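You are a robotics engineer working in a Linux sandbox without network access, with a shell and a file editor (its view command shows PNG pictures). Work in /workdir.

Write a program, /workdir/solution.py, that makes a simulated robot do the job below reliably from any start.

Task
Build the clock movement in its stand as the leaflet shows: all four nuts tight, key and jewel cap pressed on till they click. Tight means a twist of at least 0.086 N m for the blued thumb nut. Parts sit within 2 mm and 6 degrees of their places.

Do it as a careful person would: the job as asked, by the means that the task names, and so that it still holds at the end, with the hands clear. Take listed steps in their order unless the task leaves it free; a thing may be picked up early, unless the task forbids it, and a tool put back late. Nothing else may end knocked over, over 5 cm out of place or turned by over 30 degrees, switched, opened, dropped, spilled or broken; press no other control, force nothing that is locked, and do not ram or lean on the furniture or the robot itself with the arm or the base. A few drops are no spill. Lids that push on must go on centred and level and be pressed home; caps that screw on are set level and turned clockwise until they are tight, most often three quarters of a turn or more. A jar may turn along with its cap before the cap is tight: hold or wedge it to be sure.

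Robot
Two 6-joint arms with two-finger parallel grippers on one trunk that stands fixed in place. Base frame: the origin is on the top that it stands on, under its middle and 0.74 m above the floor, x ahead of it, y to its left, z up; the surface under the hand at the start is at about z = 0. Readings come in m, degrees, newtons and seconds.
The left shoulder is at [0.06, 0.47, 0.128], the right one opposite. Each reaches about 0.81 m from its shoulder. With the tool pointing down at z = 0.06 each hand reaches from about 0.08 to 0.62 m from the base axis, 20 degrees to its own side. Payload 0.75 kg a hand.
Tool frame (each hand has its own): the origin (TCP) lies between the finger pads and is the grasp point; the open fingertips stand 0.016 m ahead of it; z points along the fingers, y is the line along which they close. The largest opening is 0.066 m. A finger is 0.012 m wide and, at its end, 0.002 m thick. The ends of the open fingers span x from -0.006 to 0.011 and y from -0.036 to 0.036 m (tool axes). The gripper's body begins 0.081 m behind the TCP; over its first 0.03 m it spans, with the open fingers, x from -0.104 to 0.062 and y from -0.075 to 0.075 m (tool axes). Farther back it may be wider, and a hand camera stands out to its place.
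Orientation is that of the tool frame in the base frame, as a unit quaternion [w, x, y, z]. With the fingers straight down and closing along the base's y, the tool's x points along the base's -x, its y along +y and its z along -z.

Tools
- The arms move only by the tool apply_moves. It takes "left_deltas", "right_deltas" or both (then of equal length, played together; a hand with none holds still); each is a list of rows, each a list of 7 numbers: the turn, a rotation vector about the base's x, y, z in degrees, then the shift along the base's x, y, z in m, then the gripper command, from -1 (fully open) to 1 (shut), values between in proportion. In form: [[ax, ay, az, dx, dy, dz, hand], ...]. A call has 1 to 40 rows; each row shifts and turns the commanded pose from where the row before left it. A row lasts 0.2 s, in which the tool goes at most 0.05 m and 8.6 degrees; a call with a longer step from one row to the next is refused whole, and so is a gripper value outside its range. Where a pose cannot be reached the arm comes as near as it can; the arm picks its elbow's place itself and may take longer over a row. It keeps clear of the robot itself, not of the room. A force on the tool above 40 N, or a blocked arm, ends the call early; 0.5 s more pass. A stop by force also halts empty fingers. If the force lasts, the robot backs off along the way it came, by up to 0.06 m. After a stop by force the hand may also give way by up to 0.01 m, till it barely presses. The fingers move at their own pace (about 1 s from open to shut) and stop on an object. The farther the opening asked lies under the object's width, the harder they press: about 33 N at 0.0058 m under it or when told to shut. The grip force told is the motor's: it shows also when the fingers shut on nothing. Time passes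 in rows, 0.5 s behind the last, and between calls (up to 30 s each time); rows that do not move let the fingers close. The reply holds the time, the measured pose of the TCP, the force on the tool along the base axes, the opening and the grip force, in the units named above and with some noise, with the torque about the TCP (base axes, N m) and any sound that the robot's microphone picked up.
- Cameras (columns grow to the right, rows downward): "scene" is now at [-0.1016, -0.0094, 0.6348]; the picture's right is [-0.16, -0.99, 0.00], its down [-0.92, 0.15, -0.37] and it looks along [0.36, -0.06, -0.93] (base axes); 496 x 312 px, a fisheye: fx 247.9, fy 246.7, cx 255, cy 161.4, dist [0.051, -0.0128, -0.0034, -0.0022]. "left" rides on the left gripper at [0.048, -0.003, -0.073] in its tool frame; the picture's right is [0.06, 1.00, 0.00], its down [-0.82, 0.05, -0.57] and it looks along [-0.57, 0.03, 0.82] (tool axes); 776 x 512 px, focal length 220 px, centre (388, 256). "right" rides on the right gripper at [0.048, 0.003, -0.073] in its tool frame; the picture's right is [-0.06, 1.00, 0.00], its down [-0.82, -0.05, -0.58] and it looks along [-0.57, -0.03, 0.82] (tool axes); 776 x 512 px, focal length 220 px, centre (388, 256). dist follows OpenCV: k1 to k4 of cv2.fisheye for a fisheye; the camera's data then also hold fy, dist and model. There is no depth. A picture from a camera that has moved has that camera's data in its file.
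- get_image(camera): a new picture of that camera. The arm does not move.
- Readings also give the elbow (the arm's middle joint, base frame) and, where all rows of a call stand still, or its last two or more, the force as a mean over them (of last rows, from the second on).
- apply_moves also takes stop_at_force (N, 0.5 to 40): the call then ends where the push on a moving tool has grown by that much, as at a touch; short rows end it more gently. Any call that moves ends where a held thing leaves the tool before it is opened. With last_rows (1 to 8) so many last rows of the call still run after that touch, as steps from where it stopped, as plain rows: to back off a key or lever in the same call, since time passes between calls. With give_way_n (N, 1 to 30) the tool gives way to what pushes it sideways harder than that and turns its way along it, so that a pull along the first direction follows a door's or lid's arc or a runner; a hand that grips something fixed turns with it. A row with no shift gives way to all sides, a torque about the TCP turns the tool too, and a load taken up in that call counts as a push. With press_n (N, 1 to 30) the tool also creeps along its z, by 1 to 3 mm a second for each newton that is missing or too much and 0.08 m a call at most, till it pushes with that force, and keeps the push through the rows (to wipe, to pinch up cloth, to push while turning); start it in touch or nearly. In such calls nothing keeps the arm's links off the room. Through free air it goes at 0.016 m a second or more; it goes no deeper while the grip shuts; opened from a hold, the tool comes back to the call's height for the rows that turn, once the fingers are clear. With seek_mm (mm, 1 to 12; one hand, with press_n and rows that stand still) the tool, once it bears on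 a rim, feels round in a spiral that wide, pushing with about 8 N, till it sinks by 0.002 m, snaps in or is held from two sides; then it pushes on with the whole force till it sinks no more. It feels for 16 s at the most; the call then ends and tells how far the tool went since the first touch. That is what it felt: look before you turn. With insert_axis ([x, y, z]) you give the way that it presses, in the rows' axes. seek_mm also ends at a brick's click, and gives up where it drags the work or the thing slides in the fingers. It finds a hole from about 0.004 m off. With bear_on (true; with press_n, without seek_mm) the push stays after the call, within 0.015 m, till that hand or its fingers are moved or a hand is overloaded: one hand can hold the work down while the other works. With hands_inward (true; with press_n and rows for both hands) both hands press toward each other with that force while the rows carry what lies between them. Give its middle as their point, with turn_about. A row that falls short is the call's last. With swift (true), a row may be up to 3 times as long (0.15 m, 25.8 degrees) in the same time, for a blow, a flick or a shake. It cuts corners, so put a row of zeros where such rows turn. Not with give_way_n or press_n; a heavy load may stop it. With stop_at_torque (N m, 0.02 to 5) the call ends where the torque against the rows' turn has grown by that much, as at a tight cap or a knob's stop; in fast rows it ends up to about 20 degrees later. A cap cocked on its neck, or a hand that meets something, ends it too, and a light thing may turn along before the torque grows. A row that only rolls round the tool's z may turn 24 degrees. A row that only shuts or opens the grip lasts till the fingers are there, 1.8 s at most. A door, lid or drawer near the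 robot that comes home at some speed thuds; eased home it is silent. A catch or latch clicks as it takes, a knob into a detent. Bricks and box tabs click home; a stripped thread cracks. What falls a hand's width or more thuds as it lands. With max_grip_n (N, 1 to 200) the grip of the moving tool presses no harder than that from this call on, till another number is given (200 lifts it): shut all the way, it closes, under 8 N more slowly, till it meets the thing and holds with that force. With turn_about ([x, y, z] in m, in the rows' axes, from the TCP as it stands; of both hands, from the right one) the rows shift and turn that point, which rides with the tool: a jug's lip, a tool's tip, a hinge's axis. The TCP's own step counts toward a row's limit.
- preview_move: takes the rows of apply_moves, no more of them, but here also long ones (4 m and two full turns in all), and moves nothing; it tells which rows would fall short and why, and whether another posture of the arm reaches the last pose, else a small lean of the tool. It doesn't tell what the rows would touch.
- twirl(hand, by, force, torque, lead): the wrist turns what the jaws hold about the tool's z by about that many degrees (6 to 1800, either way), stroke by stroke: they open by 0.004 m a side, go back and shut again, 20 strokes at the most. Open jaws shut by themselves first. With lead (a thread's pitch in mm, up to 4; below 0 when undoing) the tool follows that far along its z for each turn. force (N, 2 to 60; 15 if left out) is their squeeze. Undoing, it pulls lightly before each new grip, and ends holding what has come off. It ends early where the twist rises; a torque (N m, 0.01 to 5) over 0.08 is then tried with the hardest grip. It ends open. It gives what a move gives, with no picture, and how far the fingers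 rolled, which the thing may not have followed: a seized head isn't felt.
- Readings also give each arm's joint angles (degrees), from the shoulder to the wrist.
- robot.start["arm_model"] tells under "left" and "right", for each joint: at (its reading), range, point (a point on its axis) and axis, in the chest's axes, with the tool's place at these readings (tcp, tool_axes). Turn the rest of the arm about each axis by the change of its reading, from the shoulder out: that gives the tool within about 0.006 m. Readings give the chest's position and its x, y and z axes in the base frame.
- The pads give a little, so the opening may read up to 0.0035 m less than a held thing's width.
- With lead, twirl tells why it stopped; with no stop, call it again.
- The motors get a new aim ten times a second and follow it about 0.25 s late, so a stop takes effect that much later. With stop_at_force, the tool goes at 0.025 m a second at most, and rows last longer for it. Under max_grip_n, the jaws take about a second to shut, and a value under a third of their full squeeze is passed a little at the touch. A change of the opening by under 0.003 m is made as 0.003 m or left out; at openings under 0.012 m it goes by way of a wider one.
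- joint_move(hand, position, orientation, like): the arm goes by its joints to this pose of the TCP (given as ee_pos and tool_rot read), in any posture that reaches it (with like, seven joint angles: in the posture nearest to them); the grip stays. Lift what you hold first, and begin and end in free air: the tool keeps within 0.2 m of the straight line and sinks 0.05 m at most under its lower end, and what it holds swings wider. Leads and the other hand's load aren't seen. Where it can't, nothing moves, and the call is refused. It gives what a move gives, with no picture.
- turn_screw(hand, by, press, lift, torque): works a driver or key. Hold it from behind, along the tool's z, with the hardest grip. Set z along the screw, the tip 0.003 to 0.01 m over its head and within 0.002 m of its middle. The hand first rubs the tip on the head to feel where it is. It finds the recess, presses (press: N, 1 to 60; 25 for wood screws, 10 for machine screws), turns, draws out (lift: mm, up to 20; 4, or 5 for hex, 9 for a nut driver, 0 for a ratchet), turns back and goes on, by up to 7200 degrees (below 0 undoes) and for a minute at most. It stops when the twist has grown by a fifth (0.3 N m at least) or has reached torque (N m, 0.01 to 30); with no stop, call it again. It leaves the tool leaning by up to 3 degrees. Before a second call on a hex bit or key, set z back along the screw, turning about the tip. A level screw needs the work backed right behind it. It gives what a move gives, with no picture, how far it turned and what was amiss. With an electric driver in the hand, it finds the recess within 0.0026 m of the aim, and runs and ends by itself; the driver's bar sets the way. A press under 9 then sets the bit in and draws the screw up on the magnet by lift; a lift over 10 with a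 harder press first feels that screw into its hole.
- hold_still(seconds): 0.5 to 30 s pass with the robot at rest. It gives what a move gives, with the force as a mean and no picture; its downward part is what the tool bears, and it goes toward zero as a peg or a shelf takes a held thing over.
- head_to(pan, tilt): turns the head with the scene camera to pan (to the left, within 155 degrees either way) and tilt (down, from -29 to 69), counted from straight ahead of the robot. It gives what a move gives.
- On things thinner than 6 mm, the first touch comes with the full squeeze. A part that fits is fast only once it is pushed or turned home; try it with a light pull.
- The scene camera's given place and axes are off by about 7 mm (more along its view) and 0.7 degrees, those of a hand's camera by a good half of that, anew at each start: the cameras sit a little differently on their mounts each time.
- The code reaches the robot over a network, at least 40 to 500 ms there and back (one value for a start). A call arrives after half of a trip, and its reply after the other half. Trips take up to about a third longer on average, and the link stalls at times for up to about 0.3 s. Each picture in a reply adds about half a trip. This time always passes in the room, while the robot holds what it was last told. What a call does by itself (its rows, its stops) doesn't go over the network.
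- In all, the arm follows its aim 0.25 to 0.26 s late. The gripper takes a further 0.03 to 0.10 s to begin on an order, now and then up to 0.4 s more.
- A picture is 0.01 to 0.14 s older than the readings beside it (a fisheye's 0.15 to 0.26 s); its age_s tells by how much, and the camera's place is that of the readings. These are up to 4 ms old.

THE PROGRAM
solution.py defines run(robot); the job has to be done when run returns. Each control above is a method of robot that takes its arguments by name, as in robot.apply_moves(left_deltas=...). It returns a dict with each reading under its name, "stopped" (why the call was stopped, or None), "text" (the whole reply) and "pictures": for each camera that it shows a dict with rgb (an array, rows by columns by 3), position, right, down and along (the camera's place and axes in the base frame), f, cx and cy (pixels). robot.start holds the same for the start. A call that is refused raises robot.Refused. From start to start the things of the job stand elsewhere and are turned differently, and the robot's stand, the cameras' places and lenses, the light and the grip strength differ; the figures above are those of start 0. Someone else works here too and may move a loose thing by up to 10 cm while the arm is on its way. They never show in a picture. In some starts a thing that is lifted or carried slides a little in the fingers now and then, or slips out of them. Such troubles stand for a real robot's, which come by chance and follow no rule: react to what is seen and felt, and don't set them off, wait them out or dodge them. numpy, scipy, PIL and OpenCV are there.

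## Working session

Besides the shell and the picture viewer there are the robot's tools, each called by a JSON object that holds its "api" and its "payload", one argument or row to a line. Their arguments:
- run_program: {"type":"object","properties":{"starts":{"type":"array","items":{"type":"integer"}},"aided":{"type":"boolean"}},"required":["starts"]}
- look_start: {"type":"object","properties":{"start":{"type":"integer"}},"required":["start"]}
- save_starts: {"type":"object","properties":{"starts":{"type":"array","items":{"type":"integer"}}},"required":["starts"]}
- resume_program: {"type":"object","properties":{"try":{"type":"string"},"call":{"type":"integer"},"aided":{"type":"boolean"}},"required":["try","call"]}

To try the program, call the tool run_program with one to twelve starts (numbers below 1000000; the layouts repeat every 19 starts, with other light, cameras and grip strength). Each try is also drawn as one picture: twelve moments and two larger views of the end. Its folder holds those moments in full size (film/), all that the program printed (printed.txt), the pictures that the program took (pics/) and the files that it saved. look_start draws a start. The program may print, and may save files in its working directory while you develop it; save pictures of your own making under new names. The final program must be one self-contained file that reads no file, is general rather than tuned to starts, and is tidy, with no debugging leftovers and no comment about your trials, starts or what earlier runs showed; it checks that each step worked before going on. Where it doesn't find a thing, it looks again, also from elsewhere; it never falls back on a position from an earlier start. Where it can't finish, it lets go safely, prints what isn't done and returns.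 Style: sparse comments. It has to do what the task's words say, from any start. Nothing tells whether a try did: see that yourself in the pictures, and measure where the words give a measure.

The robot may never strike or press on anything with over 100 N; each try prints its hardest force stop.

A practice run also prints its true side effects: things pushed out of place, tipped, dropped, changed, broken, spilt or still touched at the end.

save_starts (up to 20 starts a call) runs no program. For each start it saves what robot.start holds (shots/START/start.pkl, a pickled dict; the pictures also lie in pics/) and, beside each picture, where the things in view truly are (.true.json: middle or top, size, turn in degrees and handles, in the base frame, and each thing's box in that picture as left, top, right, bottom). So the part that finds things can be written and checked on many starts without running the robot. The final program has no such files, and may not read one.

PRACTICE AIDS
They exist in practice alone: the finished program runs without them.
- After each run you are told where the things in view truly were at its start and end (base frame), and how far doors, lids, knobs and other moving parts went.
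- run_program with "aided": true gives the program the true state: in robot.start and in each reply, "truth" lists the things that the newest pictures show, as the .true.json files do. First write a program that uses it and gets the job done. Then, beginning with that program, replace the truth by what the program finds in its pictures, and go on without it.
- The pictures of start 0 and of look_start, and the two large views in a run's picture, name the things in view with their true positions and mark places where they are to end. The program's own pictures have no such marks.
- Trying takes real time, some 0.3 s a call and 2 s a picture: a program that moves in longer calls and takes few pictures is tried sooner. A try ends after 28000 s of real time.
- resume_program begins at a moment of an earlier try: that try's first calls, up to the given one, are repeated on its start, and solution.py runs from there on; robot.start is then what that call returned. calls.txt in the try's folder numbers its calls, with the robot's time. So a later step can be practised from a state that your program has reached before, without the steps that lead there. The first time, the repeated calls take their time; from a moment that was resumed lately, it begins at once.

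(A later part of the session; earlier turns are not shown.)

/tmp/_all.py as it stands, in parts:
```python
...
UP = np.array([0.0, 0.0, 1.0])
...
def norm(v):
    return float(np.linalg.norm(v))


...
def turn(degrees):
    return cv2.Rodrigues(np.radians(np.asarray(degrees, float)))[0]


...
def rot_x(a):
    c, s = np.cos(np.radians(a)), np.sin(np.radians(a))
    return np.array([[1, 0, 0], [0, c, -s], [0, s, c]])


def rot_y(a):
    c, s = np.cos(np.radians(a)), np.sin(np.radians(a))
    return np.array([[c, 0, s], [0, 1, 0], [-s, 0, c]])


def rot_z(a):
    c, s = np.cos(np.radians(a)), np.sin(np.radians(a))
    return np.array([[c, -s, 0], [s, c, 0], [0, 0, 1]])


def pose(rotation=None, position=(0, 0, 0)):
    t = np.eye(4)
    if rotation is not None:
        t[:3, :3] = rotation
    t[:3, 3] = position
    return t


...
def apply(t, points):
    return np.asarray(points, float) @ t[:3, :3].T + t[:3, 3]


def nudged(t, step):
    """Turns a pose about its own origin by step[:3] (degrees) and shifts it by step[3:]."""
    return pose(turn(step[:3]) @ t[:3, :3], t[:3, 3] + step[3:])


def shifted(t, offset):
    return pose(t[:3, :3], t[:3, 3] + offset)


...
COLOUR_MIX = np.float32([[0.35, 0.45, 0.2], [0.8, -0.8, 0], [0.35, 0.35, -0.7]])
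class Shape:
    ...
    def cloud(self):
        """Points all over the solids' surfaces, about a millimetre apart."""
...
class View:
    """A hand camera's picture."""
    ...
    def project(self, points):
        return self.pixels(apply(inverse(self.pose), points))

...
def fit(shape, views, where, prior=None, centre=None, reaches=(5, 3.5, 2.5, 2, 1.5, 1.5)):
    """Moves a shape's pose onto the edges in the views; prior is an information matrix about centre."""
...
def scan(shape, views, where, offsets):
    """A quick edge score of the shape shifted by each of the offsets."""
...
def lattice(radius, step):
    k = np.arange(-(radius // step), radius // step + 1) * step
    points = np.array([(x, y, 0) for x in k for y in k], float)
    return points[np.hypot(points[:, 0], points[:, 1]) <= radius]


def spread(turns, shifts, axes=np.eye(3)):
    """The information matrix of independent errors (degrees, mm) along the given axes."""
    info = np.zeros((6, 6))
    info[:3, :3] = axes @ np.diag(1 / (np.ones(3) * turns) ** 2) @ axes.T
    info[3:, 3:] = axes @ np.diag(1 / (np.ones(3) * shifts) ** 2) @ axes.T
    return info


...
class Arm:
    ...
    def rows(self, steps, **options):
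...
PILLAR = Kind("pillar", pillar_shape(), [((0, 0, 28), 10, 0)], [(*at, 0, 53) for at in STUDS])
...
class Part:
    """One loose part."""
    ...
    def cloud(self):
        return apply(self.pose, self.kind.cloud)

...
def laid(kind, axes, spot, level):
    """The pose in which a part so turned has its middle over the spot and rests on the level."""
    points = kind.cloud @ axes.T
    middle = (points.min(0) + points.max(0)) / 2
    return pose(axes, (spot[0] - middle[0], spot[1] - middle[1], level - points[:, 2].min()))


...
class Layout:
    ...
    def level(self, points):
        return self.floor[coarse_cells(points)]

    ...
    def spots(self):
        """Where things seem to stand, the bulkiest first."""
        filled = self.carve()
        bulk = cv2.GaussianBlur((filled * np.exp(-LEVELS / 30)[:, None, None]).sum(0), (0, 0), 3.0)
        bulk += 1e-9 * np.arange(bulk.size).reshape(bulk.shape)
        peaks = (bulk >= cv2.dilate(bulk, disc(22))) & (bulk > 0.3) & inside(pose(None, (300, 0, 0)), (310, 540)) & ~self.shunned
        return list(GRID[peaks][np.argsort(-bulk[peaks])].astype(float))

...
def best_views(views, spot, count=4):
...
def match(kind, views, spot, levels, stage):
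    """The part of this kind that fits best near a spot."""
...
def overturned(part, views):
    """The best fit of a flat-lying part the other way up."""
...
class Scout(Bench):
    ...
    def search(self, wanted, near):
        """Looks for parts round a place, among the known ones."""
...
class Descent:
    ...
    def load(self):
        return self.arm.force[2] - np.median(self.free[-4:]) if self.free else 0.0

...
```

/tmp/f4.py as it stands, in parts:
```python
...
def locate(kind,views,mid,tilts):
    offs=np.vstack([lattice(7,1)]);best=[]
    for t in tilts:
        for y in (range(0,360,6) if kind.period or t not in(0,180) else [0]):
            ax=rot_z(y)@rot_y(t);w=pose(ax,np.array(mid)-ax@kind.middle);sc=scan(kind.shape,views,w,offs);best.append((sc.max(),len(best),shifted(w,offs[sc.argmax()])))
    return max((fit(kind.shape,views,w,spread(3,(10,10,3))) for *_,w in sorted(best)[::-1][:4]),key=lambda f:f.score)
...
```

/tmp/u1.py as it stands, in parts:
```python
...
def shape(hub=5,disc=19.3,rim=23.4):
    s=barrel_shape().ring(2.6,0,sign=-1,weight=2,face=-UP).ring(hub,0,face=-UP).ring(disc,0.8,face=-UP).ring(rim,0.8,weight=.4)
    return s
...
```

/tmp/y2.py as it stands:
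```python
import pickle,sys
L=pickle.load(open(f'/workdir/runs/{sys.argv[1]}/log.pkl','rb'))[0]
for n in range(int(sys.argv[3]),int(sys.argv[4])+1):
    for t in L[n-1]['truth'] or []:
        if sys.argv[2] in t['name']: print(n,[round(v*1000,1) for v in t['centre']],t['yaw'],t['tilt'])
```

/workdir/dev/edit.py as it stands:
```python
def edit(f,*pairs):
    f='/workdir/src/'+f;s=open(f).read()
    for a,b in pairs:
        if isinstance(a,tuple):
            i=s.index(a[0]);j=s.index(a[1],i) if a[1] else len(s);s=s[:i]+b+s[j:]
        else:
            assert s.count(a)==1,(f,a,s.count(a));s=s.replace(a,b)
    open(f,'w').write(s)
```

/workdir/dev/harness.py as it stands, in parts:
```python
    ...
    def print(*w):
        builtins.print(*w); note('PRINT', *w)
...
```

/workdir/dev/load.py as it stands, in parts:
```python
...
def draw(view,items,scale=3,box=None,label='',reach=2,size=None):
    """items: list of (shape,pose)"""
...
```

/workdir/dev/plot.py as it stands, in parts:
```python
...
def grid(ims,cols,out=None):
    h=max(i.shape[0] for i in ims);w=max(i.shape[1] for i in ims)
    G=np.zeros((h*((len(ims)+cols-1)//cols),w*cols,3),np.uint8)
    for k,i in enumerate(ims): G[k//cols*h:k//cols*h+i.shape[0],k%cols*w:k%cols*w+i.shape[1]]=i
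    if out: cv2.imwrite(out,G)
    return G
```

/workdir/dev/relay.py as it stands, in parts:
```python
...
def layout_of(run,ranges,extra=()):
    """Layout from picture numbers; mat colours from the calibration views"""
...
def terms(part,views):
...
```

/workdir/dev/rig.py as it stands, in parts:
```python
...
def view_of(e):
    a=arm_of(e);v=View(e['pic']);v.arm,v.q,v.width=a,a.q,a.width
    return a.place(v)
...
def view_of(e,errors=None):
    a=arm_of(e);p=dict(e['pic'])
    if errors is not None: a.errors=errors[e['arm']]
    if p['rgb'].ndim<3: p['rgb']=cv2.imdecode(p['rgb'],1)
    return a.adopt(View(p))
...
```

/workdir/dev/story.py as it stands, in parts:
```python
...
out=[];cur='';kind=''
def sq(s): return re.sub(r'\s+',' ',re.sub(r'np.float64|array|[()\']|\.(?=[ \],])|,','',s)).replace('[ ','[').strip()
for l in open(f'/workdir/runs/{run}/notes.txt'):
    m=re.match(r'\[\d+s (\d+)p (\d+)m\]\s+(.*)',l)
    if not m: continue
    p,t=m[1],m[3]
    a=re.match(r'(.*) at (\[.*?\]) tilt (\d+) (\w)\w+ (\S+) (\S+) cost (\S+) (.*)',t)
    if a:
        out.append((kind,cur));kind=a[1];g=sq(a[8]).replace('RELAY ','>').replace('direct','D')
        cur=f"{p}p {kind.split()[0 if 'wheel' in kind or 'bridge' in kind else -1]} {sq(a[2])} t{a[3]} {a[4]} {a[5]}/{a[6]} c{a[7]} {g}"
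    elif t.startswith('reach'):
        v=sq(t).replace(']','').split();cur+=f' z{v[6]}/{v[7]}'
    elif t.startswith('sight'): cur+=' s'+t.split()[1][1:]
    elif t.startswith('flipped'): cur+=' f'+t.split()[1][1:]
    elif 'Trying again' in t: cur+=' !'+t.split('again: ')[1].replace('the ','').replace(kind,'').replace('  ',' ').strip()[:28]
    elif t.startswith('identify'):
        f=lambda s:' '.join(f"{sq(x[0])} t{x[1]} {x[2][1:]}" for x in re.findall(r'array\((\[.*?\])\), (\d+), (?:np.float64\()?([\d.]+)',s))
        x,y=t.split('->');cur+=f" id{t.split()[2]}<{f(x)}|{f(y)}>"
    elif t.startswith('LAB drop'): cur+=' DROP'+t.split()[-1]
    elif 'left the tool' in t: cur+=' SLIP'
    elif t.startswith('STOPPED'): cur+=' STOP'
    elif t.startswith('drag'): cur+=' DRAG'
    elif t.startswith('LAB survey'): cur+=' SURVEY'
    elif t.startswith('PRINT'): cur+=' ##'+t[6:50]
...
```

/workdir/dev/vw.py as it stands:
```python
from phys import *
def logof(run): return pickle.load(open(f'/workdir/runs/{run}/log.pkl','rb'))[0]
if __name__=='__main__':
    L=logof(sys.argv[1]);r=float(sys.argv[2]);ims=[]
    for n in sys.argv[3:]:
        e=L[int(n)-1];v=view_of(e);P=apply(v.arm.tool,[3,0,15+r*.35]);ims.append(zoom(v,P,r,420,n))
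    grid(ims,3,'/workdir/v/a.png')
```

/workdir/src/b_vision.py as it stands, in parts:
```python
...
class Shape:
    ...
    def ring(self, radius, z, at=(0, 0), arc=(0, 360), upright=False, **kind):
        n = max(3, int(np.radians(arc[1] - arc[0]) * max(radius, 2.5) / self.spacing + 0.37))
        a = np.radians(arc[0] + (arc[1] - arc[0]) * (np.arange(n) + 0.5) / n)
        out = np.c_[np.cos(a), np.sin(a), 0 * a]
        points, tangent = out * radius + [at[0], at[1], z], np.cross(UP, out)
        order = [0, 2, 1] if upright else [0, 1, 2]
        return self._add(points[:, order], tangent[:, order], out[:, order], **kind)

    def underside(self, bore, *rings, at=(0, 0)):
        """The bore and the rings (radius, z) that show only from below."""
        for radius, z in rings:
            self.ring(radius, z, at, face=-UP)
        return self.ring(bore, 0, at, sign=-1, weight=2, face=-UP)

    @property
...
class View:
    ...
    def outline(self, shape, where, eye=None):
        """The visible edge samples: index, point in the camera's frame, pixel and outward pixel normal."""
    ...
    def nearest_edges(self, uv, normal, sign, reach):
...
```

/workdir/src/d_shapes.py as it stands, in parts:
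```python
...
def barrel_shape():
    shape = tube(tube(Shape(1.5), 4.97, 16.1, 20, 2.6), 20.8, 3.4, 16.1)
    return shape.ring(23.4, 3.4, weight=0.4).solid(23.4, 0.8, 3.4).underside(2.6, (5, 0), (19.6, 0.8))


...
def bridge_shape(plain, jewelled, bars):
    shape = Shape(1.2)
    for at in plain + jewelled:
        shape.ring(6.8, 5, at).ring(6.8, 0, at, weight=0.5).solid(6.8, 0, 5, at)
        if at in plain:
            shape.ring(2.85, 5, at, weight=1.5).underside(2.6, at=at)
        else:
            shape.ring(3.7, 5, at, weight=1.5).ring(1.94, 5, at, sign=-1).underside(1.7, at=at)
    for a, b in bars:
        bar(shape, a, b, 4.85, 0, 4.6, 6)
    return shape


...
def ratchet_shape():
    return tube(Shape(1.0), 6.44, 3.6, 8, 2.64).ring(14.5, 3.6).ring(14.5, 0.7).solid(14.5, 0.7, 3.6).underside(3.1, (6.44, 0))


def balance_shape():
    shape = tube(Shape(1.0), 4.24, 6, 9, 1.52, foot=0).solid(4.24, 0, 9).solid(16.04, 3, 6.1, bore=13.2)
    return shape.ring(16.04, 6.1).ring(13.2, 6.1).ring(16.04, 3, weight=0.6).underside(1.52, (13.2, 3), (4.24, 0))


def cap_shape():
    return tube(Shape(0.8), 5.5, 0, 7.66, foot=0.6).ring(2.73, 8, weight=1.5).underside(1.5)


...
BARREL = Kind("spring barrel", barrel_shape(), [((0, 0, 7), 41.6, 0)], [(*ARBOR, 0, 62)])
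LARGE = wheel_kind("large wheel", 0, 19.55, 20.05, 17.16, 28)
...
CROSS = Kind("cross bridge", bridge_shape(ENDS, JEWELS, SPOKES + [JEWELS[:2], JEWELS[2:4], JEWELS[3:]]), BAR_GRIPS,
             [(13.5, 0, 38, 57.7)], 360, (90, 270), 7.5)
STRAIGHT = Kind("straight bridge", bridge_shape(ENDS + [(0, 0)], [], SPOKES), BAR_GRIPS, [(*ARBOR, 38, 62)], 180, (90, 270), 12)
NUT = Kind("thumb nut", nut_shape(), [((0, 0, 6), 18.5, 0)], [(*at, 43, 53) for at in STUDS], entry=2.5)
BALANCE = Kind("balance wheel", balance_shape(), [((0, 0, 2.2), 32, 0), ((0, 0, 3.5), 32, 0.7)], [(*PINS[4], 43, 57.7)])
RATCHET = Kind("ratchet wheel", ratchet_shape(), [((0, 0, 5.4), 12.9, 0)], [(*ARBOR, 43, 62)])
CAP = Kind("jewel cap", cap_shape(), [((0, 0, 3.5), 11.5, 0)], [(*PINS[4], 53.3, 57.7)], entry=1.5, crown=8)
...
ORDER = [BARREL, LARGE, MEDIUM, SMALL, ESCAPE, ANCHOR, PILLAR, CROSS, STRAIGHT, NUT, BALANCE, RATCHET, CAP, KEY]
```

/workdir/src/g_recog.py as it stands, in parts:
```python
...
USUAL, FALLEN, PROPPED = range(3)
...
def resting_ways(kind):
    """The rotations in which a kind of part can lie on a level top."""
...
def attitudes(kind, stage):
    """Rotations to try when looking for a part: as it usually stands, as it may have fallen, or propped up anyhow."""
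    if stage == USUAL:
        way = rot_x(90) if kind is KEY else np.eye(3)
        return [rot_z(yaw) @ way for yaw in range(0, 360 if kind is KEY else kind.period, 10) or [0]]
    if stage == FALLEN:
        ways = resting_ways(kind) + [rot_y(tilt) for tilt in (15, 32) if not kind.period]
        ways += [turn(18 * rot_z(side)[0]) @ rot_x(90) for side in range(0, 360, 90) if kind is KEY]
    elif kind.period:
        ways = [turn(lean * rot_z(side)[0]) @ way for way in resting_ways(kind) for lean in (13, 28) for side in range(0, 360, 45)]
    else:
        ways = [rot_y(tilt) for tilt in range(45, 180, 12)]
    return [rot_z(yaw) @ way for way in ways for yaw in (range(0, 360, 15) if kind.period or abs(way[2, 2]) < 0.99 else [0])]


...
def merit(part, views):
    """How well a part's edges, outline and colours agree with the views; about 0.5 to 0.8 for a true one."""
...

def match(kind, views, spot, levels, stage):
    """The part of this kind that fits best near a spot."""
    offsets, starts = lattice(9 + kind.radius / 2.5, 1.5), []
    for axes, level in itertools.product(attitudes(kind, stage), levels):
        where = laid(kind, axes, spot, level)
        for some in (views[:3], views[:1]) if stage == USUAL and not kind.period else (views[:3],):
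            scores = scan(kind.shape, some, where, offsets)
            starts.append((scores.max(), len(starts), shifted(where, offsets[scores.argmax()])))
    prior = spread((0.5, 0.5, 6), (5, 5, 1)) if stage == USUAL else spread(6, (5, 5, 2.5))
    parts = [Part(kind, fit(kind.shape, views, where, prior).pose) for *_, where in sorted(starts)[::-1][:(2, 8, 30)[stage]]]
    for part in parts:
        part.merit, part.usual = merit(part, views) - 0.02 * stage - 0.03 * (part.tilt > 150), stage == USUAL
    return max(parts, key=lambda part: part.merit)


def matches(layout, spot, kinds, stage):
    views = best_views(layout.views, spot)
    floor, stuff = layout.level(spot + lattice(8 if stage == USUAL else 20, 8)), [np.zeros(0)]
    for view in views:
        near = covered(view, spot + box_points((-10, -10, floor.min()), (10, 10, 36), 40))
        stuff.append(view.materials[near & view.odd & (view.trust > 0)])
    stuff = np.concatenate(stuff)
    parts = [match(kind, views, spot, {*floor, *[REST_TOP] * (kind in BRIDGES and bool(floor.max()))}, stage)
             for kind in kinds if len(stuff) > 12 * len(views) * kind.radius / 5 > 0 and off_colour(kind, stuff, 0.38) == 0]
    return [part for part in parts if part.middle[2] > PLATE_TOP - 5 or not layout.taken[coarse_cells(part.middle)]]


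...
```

View /workdir/v/a.png

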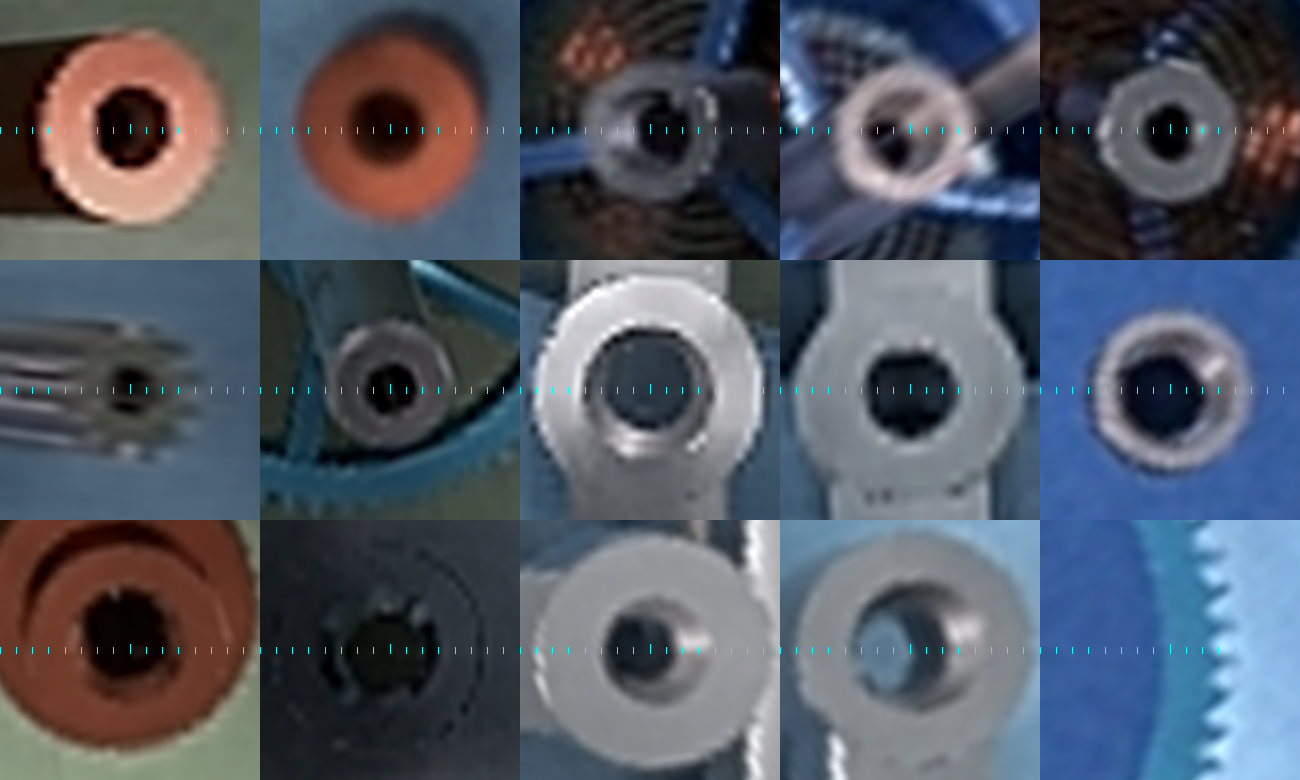

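```bash
cd /workdir/dev; python - <<'E'
from edit import edit
edit('b_vision.py',
 ("""    def underside(self, bore, *rings, at=(0, 0)):
        \"\"\"The bore and the rings (radius, z) that show only from below.\"\"\"
        for radius, z in rings:
            self.ring(radius, z, at, face=-UP)
        return self.ring(bore, 0, at, sign=-1, weight=2, face=-UP)
""","""    def underside(self, mouth, *rings, at=(0, 0)):
        \"\"\"The bore's mouth and the rings (radius, z) that show only from below.\"\"\"
        for radius, z in rings:
            self.ring(radius, z, at, face=-UP)
        return self.ring(mouth, 0, at, weight=2, face=-UP)
"""))
edit('d_shapes.py',
 ("underside(2.6, (5, 0), (19.6, 0.8))","underside(3.9, (5, 0), (19.6, 0.8), (23.4, 0.8))"),
 ("underside(2.6, at=at)","underside(4.05, at=at)"),("underside(1.7, at=at)","underside(3.1, at=at)"),
 ("underside(3.1, (6.44, 0))","underside(3.7, (6.2, 0))"),
 ("underside(1.52, (13.2, 3), (4.24, 0))","underside(3.0, (13.2, 3), (4.24, 0), (16.04, 3))"),
 (".underside(1.5)",".underside(2.4)"))
E
cat > /tmp/f5.py <<'E'
import sys,re;sys.path.insert(0,'/workdir/dev');sys.path.insert(0,'/tmp')
from f4 import *
from scipy.spatial import cKDTree
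KN={k.name:k for k in ORDER}
def evidence(shape,views,where,rival):
    total=count=1e-6
    for view in views:
        keep,_,uv,normal,weight=view.outline(shape,where);others=view.outline(shape,rival)[2]
        if not len(keep) or not len(others): continue
        own=weight*(cKDTree(others).query(uv)[0]>1.5)
        offset,clarity=view.nearest_edges(uv,normal,shape.rows[keep,11],1.5)
        total+=(own*clarity*np.exp(-(offset/.8)**2)).sum();count+=own.sum()
    return total/count
res={}
for run in sys.argv[1:]:
    L=logof(run);lines=[l for l in open(f'/workdir/runs/{run}/notes.txt') if 'flipped' not in l]
    for i,l in enumerate(lines[:-2]):
        m=re.match(r'\[\d+s (\d+)p \d+m\] (.*) at \[(.*?)\] tilt (\d+) .*',l)
        if not m or m[2] not in KN: continue
        kind=KN[m[2]]
        if kind not in (BARREL,CROSS,NUT,BALANCE,RATCHET,CAP,LARGE,STRAIGHT) or 60<int(m[4])<120 or 'sight' not in lines[i+1] or 'sight' not in lines[i+2]: continue
        n=int(re.match(r'\[\d+s (\d+)p',lines[i+2])[1]);views=[view_of(L[k-1]) for k in (n-1,n)];mid=np.array(m[3].split(),float);t=int(m[4])
        tr=[x['tilt'] for k in (n,n-1) for x in L[k-1]['truth'] or [] if all(w in x['name'] for w in kind.name.split()) and norm(np.array(x['centre'])*1000-mid)<16]
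        f=locate(kind,views,mid,[t if 3<t<177 else round(t/180)*180]);g=overturned(Part(kind,f.pose),views)
        u,d=(f,g) if t<90 else (g,f)
        e=evidence(kind.shape,views,u.pose,d.pose)-evidence(kind.shape,views,d.pose,u.pose)
        res.setdefault(kind.name,[]).append(('?' if not tr else 'U' if tr[0]<90 else 'D',round(u.score-d.score,2),round(e,2),f'{run[2]}_{run[9:]}:{n}'))
for k,v in res.items():
    print(k)
    for c in 'UD?':
        w=sorted((x for x in v if x[0]==c),key=lambda x:x[2])
        if w: print('  ',c,len(w),' '.join(f'{x[1]}/{x[2]}'+(f'@{x[3]}' if c!='U' and x[2]<.15 or x[2]<.05 else '') for x in (w if c!='U' else w[:5]+w[-1:])))
E
timeout 570 python -u /tmp/f5.py 035_start{0,5,8,10,13,16} 034_start{1,6,2,3} 032_start{0,15,17}
```

```text
thumb nut
   U 49 0.23/0.56 0.28/0.57 0.31/0.62 0.28/0.65 0.32/0.65 0.4/0.95
   D 11 -0.1/-0.52@5_0:70 -0.03/-0.41@4_1:245 -0.02/-0.36@5_0:72 -0.01/-0.31@5_10:181 -0.02/-0.3@5_10:207 -0.07/-0.29@4_6:260 -0.01/-0.28@5_10:183 -0.06/-0.25@5_10:205 -0.04/-0.23@5_5:210 -0.03/-0.19@4_6:273 -0.04/-0.11@5_5:212
   ? 4 0.23/0.45 0.38/0.86 0.39/0.91 0.4/0.94
ratchet wheel
   U 25 0.09/0.27 0.1/0.28 0.08/0.29 0.1/0.35 0.1/0.35 0.24/0.81
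   D 4 -0.21/-0.88@5_16:96 -0.14/-0.39@4_2:402 -0.03/-0.19@5_16:94 -0.01/0.09@5_16:84
jewel cap
   U 3 0.07/0.0@5_8:97 0.1/0.0@5_8:130 0.1/0.0@4_2:530 0.1/0.0@4_2:530
   D 5 -0.05/0.0@5_13:116 -0.02/0.0@5_13:118 0.01/0.0@5_13:120 0.01/0.0@5_13:122 -0.07/0.0@5_13:124
   ? 26 0.07/-0.49@5_0:129 0.1/0.0@5_0:108 -0.13/0.0@5_0:117 -0.05/0.0@5_0:119 -0.1/0.0@5_0:127 -0.03/-0.0@5_8:122 0.09/0.0@5_10:91 -0.06/0.0@5_10:100 -0.01/0.0@5_10:102 -0.11/0.0@5_10:110 -0.05/0.0@5_10:112 -0.12/0.0@5_10:114 -0.02/0.0@5_10:123 0.08/0.0@5_13:95 -0.05/0.0@5_13:104 0.02/0.0@5_13:106 0.07/0.0@5_16:119 -0.07/0.0@5_16:140 0.08/0.0@4_1:321 0.11/0.0@4_6:314 0.09/0.0@4_6:323 0.09/0.0@4_3:286 0.1/0.0@4_3:295 0.09/0.0@2_0:190 0.12/0.0@2_15:197 0.09/0.0@2_17:214
balance wheel
   U 18 0.13/0.64 0.15/0.68 0.16/0.72 0.15/0.72 0.16/0.73 0.13/0.87
   D 3 0.02/-0.26@5_10:137 0.05/-0.17@5_0:155 0.08/0.03@4_2:259
cross bridge
   U 23 -0.0/0.2 0.01/0.21 0.05/0.41 0.07/0.42 0.13/0.43 0.22/0.68
spring barrel
   U 20 0.35/0.39 0.33/0.39 0.3/0.4 0.35/0.43 0.36/0.44 0.39/0.69
   D 1 -0.08/-0.45@5_0:185
straight bridge
   U 17 0.19/0.23 0.16/0.28 0.23/0.29 0.23/0.31 0.26/0.35 0.41/0.75
   D 2 -0.09/-0.22@5_16:314 0.02/0.17
   ? 6 -0.13/-0.35@5_0:296 -0.05/-0.21@5_0:312 0.06/0.23 0.05/0.24 0.17/0.36 0.18/0.38
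large wheel
   U 14 -0.02/-0.05@5_0:588 -0.02/-0.02@5_16:653 0.0/0.15 0.08/0.36 0.09/0.4 0.1/0.61
   D 2 -0.02/-0.04@5_16:641 -0.05/-0.03@5_8:311
```

```bash
cd /workdir; cat > /tmp/w1.py <<'E'
import pickle,re,sys,glob,collections
res=collections.defaultdict(list)
for d in sorted(glob.glob('/workdir/runs/03[245]_*')):
    M=pickle.load(open(d+'/moves.pkl','rb'));kind=None
    for l in open(d+'/notes.txt'):
        m=re.match(r'\[\d+s (\d+)p (\d+)m\]\s+(.*)',l)
        if not m: continue
        a=re.match(r'(.*) at (\[.*?\]) tilt (\d+) (\w)\w+ (\S+) (\S+)',m[3])
        if a: kind=a[1];t=a[3];p=a[6]
        if m[3].startswith('reach') and kind in('large wheel','jewel cap','medium wheel'):
            w=[e['width'] for e in M[int(m[2]):int(m[2])+3] if e['grip']==1]
            if w: res[kind].append(f"{w[-1]:.1f}"+(f"(t{t},{p},{d[-9:]})" if int(t)>5 and kind[0]=='l' else ''))
for k,v in res.items(): print(k,' '.join(v))
E
python /tmp/w1.py; grep -n "large wheel at" -A7 runs/035_start16/notes.txt | grep -v flipped | tail -22 | cut -c1-150 | grep "at \[\|reach"; python /tmp/y2.py 035_start16 large 641 641; python /tmp/y2.py 035_start16 large 653 653
```

```text
large wheel 6.6 6.7 6.5 6.5 6.4 6.8 6.8 6.7 6.4 6.6 6.6 6.6 6.4 6.8 6.6 0.0(t131,90,35_start0) 6.6(t48,-45,35_start0) 6.7 6.1(t132,100,5_start16) 6.7(t48,10,5_start16) 6.7 6.7(t48,32,35_start8)
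medium wheel 6.4 6.7 6.7 6.5 6.7 6.8 6.5 6.8 6.4 6.6 6.3 6.4 6.8 6.6 6.5 6.5 0.0 0.0 0.0 6.6 6.6 6.3
jewel cap 10.9 10.7 10.8 10.9 10.8 10.9 11.2 10.7 10.8 10.9 10.9 10.6 10.9 11.0 10.8 10.0 10.6 11.1 0.0 10.4 10.9 10.2 10.2 10.8 10.3 10.3 10.8 0.0 10.6 10.8
357-[4155s 630p 2014m]    reach [ 0.2  0.1 -0.   0.5  0.4  0.6] -0.5
362:[4187s 639p 2041m] large wheel at [ 204. -289.   17.] tilt 132 right 345 100 cost 11.2 ('RELAY', array([ 88., -81.,   3.]), 48)
365-[4193s 641p 2052m]    reach [-0.1 -0.  -0.   0.3  0.3  0.2] -1.2
374:[4237s 651p 2092m] large wheel at [ 98. -67.  17.] tilt 48 right 0 10 cost 0.6 direct
377-[4245s 653p 2106m]    reach [-0.2 -0.1 -0.  -0.5  0.7  2.4] 0.2
641 [200.0, -290.0, 16.0] 43.0 132
653 [92.0, -69.0, 15.0] -169.0 49
```

```bash
cd /workdir; python /tmp/y2.py 035_start5 "jewel" 1 157 | head -3; grep -n "jewel cap at" runs/029_start5/notes.txt | head -2 | cut -c1-120;  grep -m3 identify runs/029_start5/notes.txt | sed 's/np.float64//g;s/array//g;s/  */ /g' | cut -c1-300; grep -l "" runs/0*/notes.txt | while read f; do n=$(grep -m1 -B100 " at \[" $f | grep -c identify); [ $n -gt 1 ] && echo -n "$f:$n "; done | tr ' ' '\n' | grep "02[6-9]\|03" | tr '\n' ' '
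```

```text
24 [453.0, -198.0, 4.0] -84.0 0
44 [453.0, -198.0, 4.0] -84.0 0
46 [453.0, -198.0, 4.0] -84.0 0
485:[1800s 260p] jewel cap at [ 452. -202.    3.] tilt 0 right 45 10 cost 0.0 direct
[234s 59p] identify 47 18 [('spring barrel', ([234., 112., 16.]), 19, (0.54))] -> []
[266s 59p] identify 35 0 [] -> []
[376s 95p] identify 46 18 [('cross bridge', ([436., -83., 19.]), 0, (0.47))] -> [('cross bridge', ([437., -83., 20.]), 0, (0.64))]
runs/026_start7/notes.txt:2 runs/027_start7/notes.txt:2 runs/028_start7/notes.txt:2 runs/029_start5/notes.txt:4 runs/034_start7/notes.txt:2 runs/035_start5/notes.txt:3 
```

```bash
cd /workdir; cat > dev/episodes.py <<'E'
"""collects search episodes with a fallen part -> /tmp/episodes.pkl"""
import sys,re;sys.path.insert(0,'/workdir/dev')
from relay import *
KN={k.name:k for k in ORDER};eps=[]
for run in sys.argv[1:]:
    L=logof(run);last=0;kind=None;seen=[];todo=[]
    for l in open(f'/workdir/runs/{run}/notes.txt'):
        m=re.match(r'\[\d+s (\d+)p \d+m\]\s+(.*)',l)
        if not m: continue
        p=int(m[1]);a=re.match(r'(.*) at \[',m[2])
        if a and a[1] in KN: kind=KN[a[1]]
        if m[2].startswith('identify') and kind and 6<=p-last<=14 and 'identify' not in prev:
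            tr=[x for k in range(p,max(last,p-8),-1) for x in L[k-1]['truth'] or [] if all(w in x['name'] for w in kind.name.split()) and x['tilt']>8 and x['centre'][2]<.045]
            if tr and not any(k is kind and norm(np.array(tr[0]['centre'])-c)<.012 and abs(t-tr[0]['tilt'])<8 for k,c,t in seen):
                seen.append((kind,np.array(tr[0]['centre']),tr[0]['tilt']));todo.append(((max(last+1,p-11),p),kind,tr[0]))
        last=p;prev=m[2]
    if not todo: continue
    first,lays=layout_of(run,[t[0] for t in todo])
    for (rng,kind,tr),lay in zip(todo,lays):
        c=np.array(tr['centre'])*1000;spots=sorted(lay.spots(),key=lambda s:norm((s-c)[:2]))
        spot=spots[0] if spots and norm((spots[0]-c)[:2])<30 else None
        if spot is None: print(run,rng,kind.name,c,tr['tilt'],'NO SPOT');continue
        views=best_views(lay.views,spot,6)
        eps.append(dict(name=f'{run[2]}_{run[9:]}:{rng[1]}',kind=kind.name,c=c,tilt=tr['tilt'],spot=spot,floor=set(lay.level(spot+lattice(20,8))),
            views=[dict(no=v.no,rgb=cv2.imencode('.png',v.rgb)[1],f=v.f,centre=v.centre,size=v.size,pose=v.pose,blocked=cv2.imencode('.png',v.blocked)[1],materials=cv2.imencode('.png',v.materials)[1],odd=np.packbits(v.odd),trust=np.packbits(v.trust>0)) for v in views]))
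    print(run,len(todo),flush=True)
pickle.dump(eps,open(f'/tmp/episodes_{sys.argv[1]}.pkl','wb'))
E
(timeout 570 python -u dev/episodes.py 035_start{0,5,8} 034_start{1,2,3} > /tmp/e1.txt 2>&1 &) ; timeout 570 python -u dev/episodes.py 035_start{10,13,16} 034_start{6,7,11} 032_start9; sleep 20; cat /tmp/e1.txt
```

```text
035_start10 13
035_start13 20
035_start16 14
034_start6 3
034_start7 3
034_start11 3
032_start9 3
035_start0 18
035_start5 13
035_start8 7
034_start1 2
034_start2 5
034_start3 3
```

```bash
cd /workdir; cat > dev/bench_match.py <<'E'
import sys,re,glob;sys.path.insert(0,'/workdir/dev')
from load import *
import multiprocessing as mp
KN={k.name:k for k in ORDER}
def thaw(d):
    v=View.__new__(View);v.__dict__.update(d)
    for k in('rgb','blocked','materials'): setattr(v,k,cv2.imdecode(d[k],-1))
    n=v.blocked.size
    v.odd=np.unpackbits(d['odd'])[:n].reshape(v.blocked.shape)>0;v.trust=np.unpackbits(d['trust'])[:n].reshape(v.blocked.shape).astype(np.float16)
    v.level=cv2.blur(cv2.transform(v.rgb,COLOUR_MIX[:1]),(7,7));return v
eps=[e for f in sorted(glob.glob('/tmp/episodes_*.pkl')) for e in pickle.load(open(f,'rb'))]
def one(e):
    cv2.setNumThreads(1);t=time.time();kind=KN[e['kind']];views=[thaw(d) for d in e['views']][:4];best=None
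    for stage in (1,2):
        p=match(kind,views,e['spot'],e['floor'],stage)
        best=p if best is None or p.merit>best.merit else best
        if best.merit>.55: break
    d=best.middle-e['c'];dt=abs(best.tilt-e['tilt'])
    if kind is PILLAR: dt=min(dt,abs(180-best.tilt-e['tilt']))
    ok=norm(d[:2])<13 and abs(d[2])<7 and dt<14
    return e['name'],kind.name,e['tilt'],round(best.tilt),d.round(),round(best.merit,2),ok,time.time()-t
if __name__=='__main__':
    sel=[e for e in eps if re.search(sys.argv[1],e['kind']+e['name'])]
    cap={};sel=[e for e in sel if cap.__setitem__(e['kind'],cap.get(e['kind'],0)+1) or cap[e['kind']]<=int(sys.argv[2])]
    with mp.Pool(2) as pool: res=pool.map(one,sel,1)
    for k in KN:
        r=[x for x in res if x[1]==k]
        if r: print(k,f'{np.mean([x[7] for x in r]):.0f}s',' '.join(f'{x[5]:.2f}'[1:] for x in sorted(r,key=lambda x:x[5]) if x[6]),'| BAD',*[f'{x[0]} t{x[2]}>{x[3]} {x[4]} {x[5]};' for x in r if not x[6]])
    print(sum(x[6] for x in res),'of',len(res))
E
OMP_NUM_THREADS=1 timeout 575 python -u dev/bench_match.py . 9
```

```text
spring barrel 3s .07 .43 .56 .64 | BAD
large wheel 3s .47 .54 .61 | BAD 5_0:586 t48>131 [-7. -1.  2.] 0.53; 5_8:309 t132>48 [-1. -0.  1.] 0.7;
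medium wheel 2s .41 .53 .55 .56 .64 | BAD
small wheel 4s .34 | BAD
escape wheel 3s .40 .52 | BAD
pallet anchor 30s .22 .32 .34 .46 .48 .52 .55 .56 | BAD 5_0:515 t132>74 [ 1.  7. -5.] 0.08;
pillar 2s .39 .42 .60 | BAD
cross bridge 31s .48 .78 | BAD 4_2:186 t17>17 [ 3. 13.  3.] 0.73; 5_16:168 t164>6 [-1.  5. -3.] 0.12;
straight bridge 6s .52 .64 .68 .70 .76 | BAD 5_13:421 t22>108 [  4. -27.   0.] 0.43; 5_16:310 t180>172 [-29.  -7.  -1.] 0.58; 4_11:253 t16>89 [-46.  -6.  -5.] 0.4;
thumb nut 1s .46 .53 .58 .60 .63 .64 .67 | BAD 5_8:192 t90>1 [-20.  -0.  -3.] 0.82; 4_1:227 t180>1 [ 1. -0. -2.] 0.71;
balance wheel 1s .81 | BAD 5_0:153 t180>0 [-5. -1.  1.] 0.79; 4_2:257 t180>1 [1. 5. 4.] 0.76; 5_10:135 t180>1 [ 1. -2.  0.] 0.63;
ratchet wheel 4s .38 .40 .41 .45 .48 .52 | BAD
jewel cap 0s  | BAD 5_16:138 t180>3 [4. 2. 2.] 0.72;
winding key 6s .35 .40 .43 .50 .54 .55 .62 .65 .66 | BAD
56 of 70
```

```bash
cd /workdir/dev; python - <<'E'
from edit import edit
edit('g_recog.py',
 (("def match(kind","def matches("),'''def filling(kind, views, where, offsets):
    """How much of the part, shifted by each of the offsets, falls on pixels that show some unknown thing."""
    points, shares = apply(where, kind.cloud[::len(kind.cloud) // 40]), []
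    for view in views:
        moved = view.project(where[:3, 3] + offsets) - view.project(where[:3, 3])
        u, v = np.int32(view.project(points) + moved[:, None]).clip(0, view.size - 1).T
        shares.append((view.odd[v, u] & (view.trust[v, u] > 0)).mean(0))
    return np.mean(shares, 0)


def match(kind, views, spot, levels, stage):
    """The part of this kind that fits best near a spot."""
    def fitted(where):
        prior = spread((0.5, 0.5, 6), (5, 5, 1)) if stage == USUAL else spread(6, (5, 5, 2.5))
        part = Part(kind, fit(kind.shape, views, where, prior).pose)
        part.merit, part.usual = merit(part, views) - 0.02 * stage - 0.03 * (part.tilt > 150), stage == USUAL
        return part

    offsets, starts = lattice(9 + kind.radius / 2.5, 1.5), []
    for axes, level in itertools.product(attitudes(kind, stage), levels):
        where = laid(kind, axes, spot, level)
        for some in (views[:3], views[:1]) if stage == USUAL and not kind.period else (views[:3],):
            scores = scan(kind.shape, some, where, offsets)
            if stage != USUAL:
                scores += 0.4 * filling(kind, some, where, offsets)
            starts.append((scores.max(), len(starts), shifted(where, offsets[scores.argmax()])))
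    parts = [fitted(where) for *_, where in sorted(starts)[::-1][:(2, 8, 30)[stage]]]
    chance = np.random.default_rng(0)
    for _ in range((0, 0, 8)[stage]):
        for part in sorted(parts, key=lambda part: -part.merit)[:6]:
            step = chance.normal(size=6) * (9, 9, 9, 2, 2, 2)
            where = part.pose @ pose(rot_x(180), 2 * kind.middle) if chance.random() < 0.2 else part.pose
            parts.append(fitted(nudged(where @ pose(None, kind.middle), step) @ pose(None, -kind.middle)))
    return max(parts, key=lambda part: part.merit)


'''),
 ("""        ways = [turn(lean * rot_z(side)[0]) @ way for way in resting_ways(kind) for lean in (13, 28) for side in range(0, 360, 45)]
""","""        ways = [rot_y(tilt) @ rot_z(spin) for tilt in range(12, 180, 13) for spin in range(0, kind.period, 45 if abs(tilt - 90) > 60 else 30)]
"""))
E
cd ..; OMP_NUM_THREADS=1 timeout 575 python -u dev/bench_match.py 'anchor|bridge|key|barrel|small|escape|ratchet|pillar' 9
```

```text
spring barrel 5s .07 .42 .56 .64 | BAD
small wheel 7s .34 | BAD
escape wheel 7s .42 .52 | BAD
pallet anchor 20s .39 .45 .47 .47 .53 .56 .57 .58 | BAD 5_5:286 t100>67 [-15.  -2.  -8.] -0.19;
pillar 4s .41 .42 .60 | BAD
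cross bridge 61s .72 .78 | BAD 4_2:186 t17>17 [ 3. 13.  3.] 0.73; 5_16:168 t164>19 [-2.  6.  2.] 0.27;
straight bridge 14s .64 .68 .68 .70 .76 | BAD 5_13:421 t22>108 [  4. -27.   0.] 0.41; 5_16:310 t180>172 [-29.  -7.  -1.] 0.58; 4_7:203 t151>29 [-6.  2. -1.] 0.52;
ratchet wheel 7s .38 .41 .41 .45 .48 .52 | BAD
winding key 11s .35 .40 .43 .50 .54 .55 .62 .65 .66 | BAD
40 of 46
```

```bash
cd /workdir/dev; python - <<'E'
from edit import edit
edit('g_recog.py',
 (("    offsets, starts = lattice(9 + kind.radius / 2.5, 1.5), []","    chance = "),'''    offsets, by_edges, by_bulk = lattice(9 + kind.radius / 2.5, 1.5), [], []
    for axes, level in itertools.product(attitudes(kind, stage), levels):
        where = laid(kind, axes, spot, level)
        for some in (views[:3], views[:1]) if stage == USUAL and not kind.period else (views[:3],):
            scores = scan(kind.shape, some, where, offsets)
            by_edges.append((scores.max(), shifted(where, offsets[scores.argmax()])))
        if stage != USUAL:
            scores += 0.4 * filling(kind, some, where, offsets)
            by_bulk.append((scores.max(), shifted(where, offsets[scores.argmax()])))
    parts = [fitted(where) for starts in (by_edges, by_bulk) for _, where in sorted(starts, key=lambda start: -start[0])[:(2, 5, 20)[stage]]]
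'''))
E
cat > /tmp/u6.py <<'E'
import sys;sys.path.insert(0,'/workdir/dev')
from bench_match import *
from relay import terms
ims=[]
for name in sys.argv[1:]:
    e=[e for e in eps if e['name']==name][0];kind=KN[e['kind']];views=[thaw(d) for d in e['views']][:4]
    part=max((match(kind,views,e['spot'],e['floor'],s) for s in (1,2)),key=lambda p:p.merit);print(name,part.middle,round(part.tilt),round(part.merit,2),e['c'],e['tilt']);terms(part,views)
    ims+=[draw(v,[(kind.shape,part.pose)],size=300) for v in (views*4)[:4]]
grid(ims,4,'/workdir/v/a.png')
E
python /tmp/u6.py 5_13:163 5_5:286 5_16:168
```

```text
Traceback (most recent call last):
  File "/tmp/u6.py", line 6, in <module>
    e=[e for e in eps if e['name']==name][0];kind=KN[e['kind']];views=[thaw(d) for d in e['views']][:4]
      ~~~~~~~~~~~~~~~~~~~~~~~~~~~~~~~~~~~^^^
IndexError: list index out of range
```

View /workdir/v/a.png

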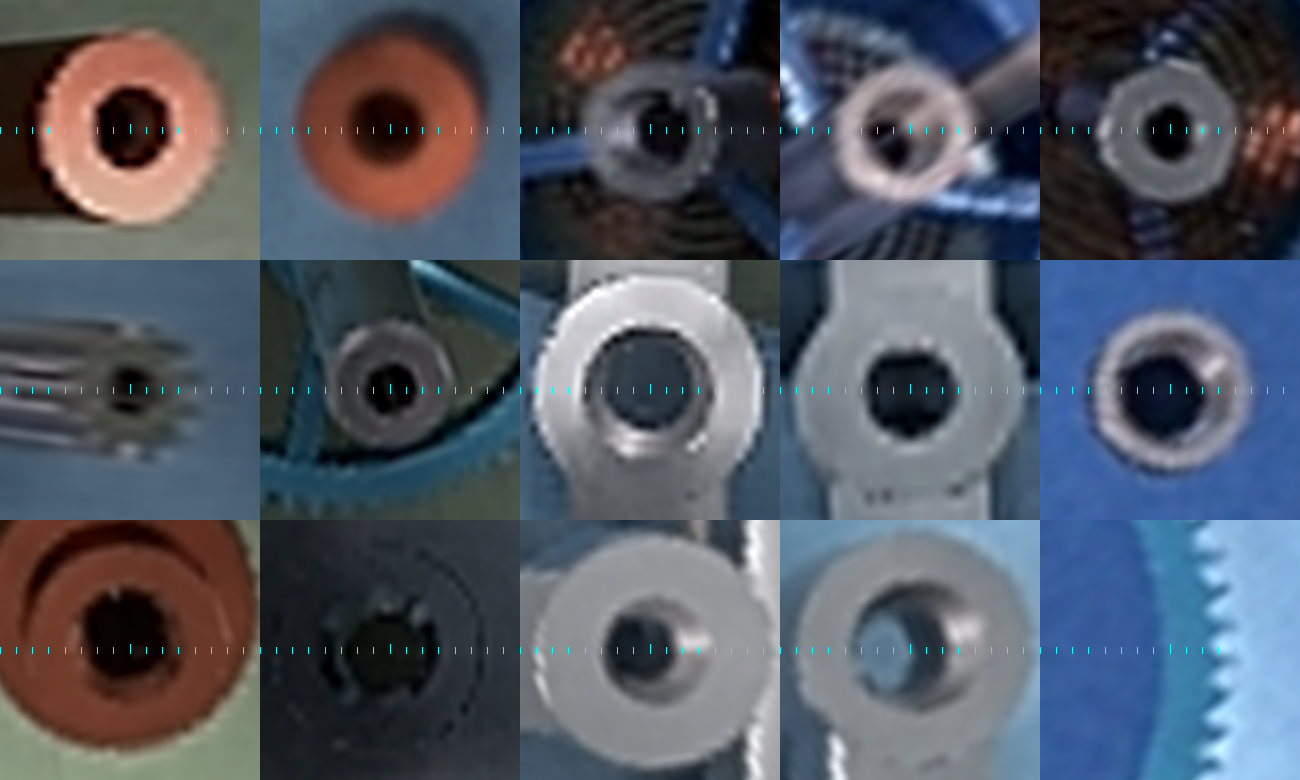

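```bash
cd /workdir/dev; python - <<'E'
from bench_match import *
print([(e['name'],e['tilt']) for e in eps if 'barrel' in e['kind']])
E
sed -i "s/e\['name'\]==name/e['name'].startswith(name)/" /tmp/u6.py; python /tmp/u6.py 5_13:16 5_5:286 5_16:168
```

```text
[('5_0:183', 163), ('5_8:178', 14), ('5_10:165', 14), ('5_13:168', 180)]
5_13:16 [ 133.75 -271.18   13.62] 172 0.07 [ 133. -271.   10.] 180
    165 0.56 0.99 spill 0.23 fill 1.0 col 0.1
    164 0.41 1.0 spill 0.23 fill 1.0 col 0.19
    163 0.37 0.96 spill 0.47 fill 1.0 col 0.19
    168 0.39 0.96 spill 0.36 fill 1.0 col 0.0
5_5:286 [139.92  12.47   3.44] 67 -0.19 [155.  14.  11.] 100
    286 0.41 0.67 spill 0.48 fill 0.77 col 0.25
    285 0.42 0.64 spill 0.5 fill 0.62 col 0.25
    284 0.24 0.64 spill 0.42 fill 0.67 col 0.25
    279 0.44 0.64 spill 0.46 fill 0.73 col 0.25
5_16:168 [261.05  48.65  18.73] 164 0.4 [264.  43.  16.] 164
    168 0.54 0.66 spill 0.03 fill 0.94 col 0.0
    167 0.5 0.66 spill 0.02 fill 0.89 col 0.0
    165 0.48 0.59 spill 0.08 fill 0.91 col 0.0
    164 0.61 0.68 spill 0.09 fill 0.35 col 0.0
```

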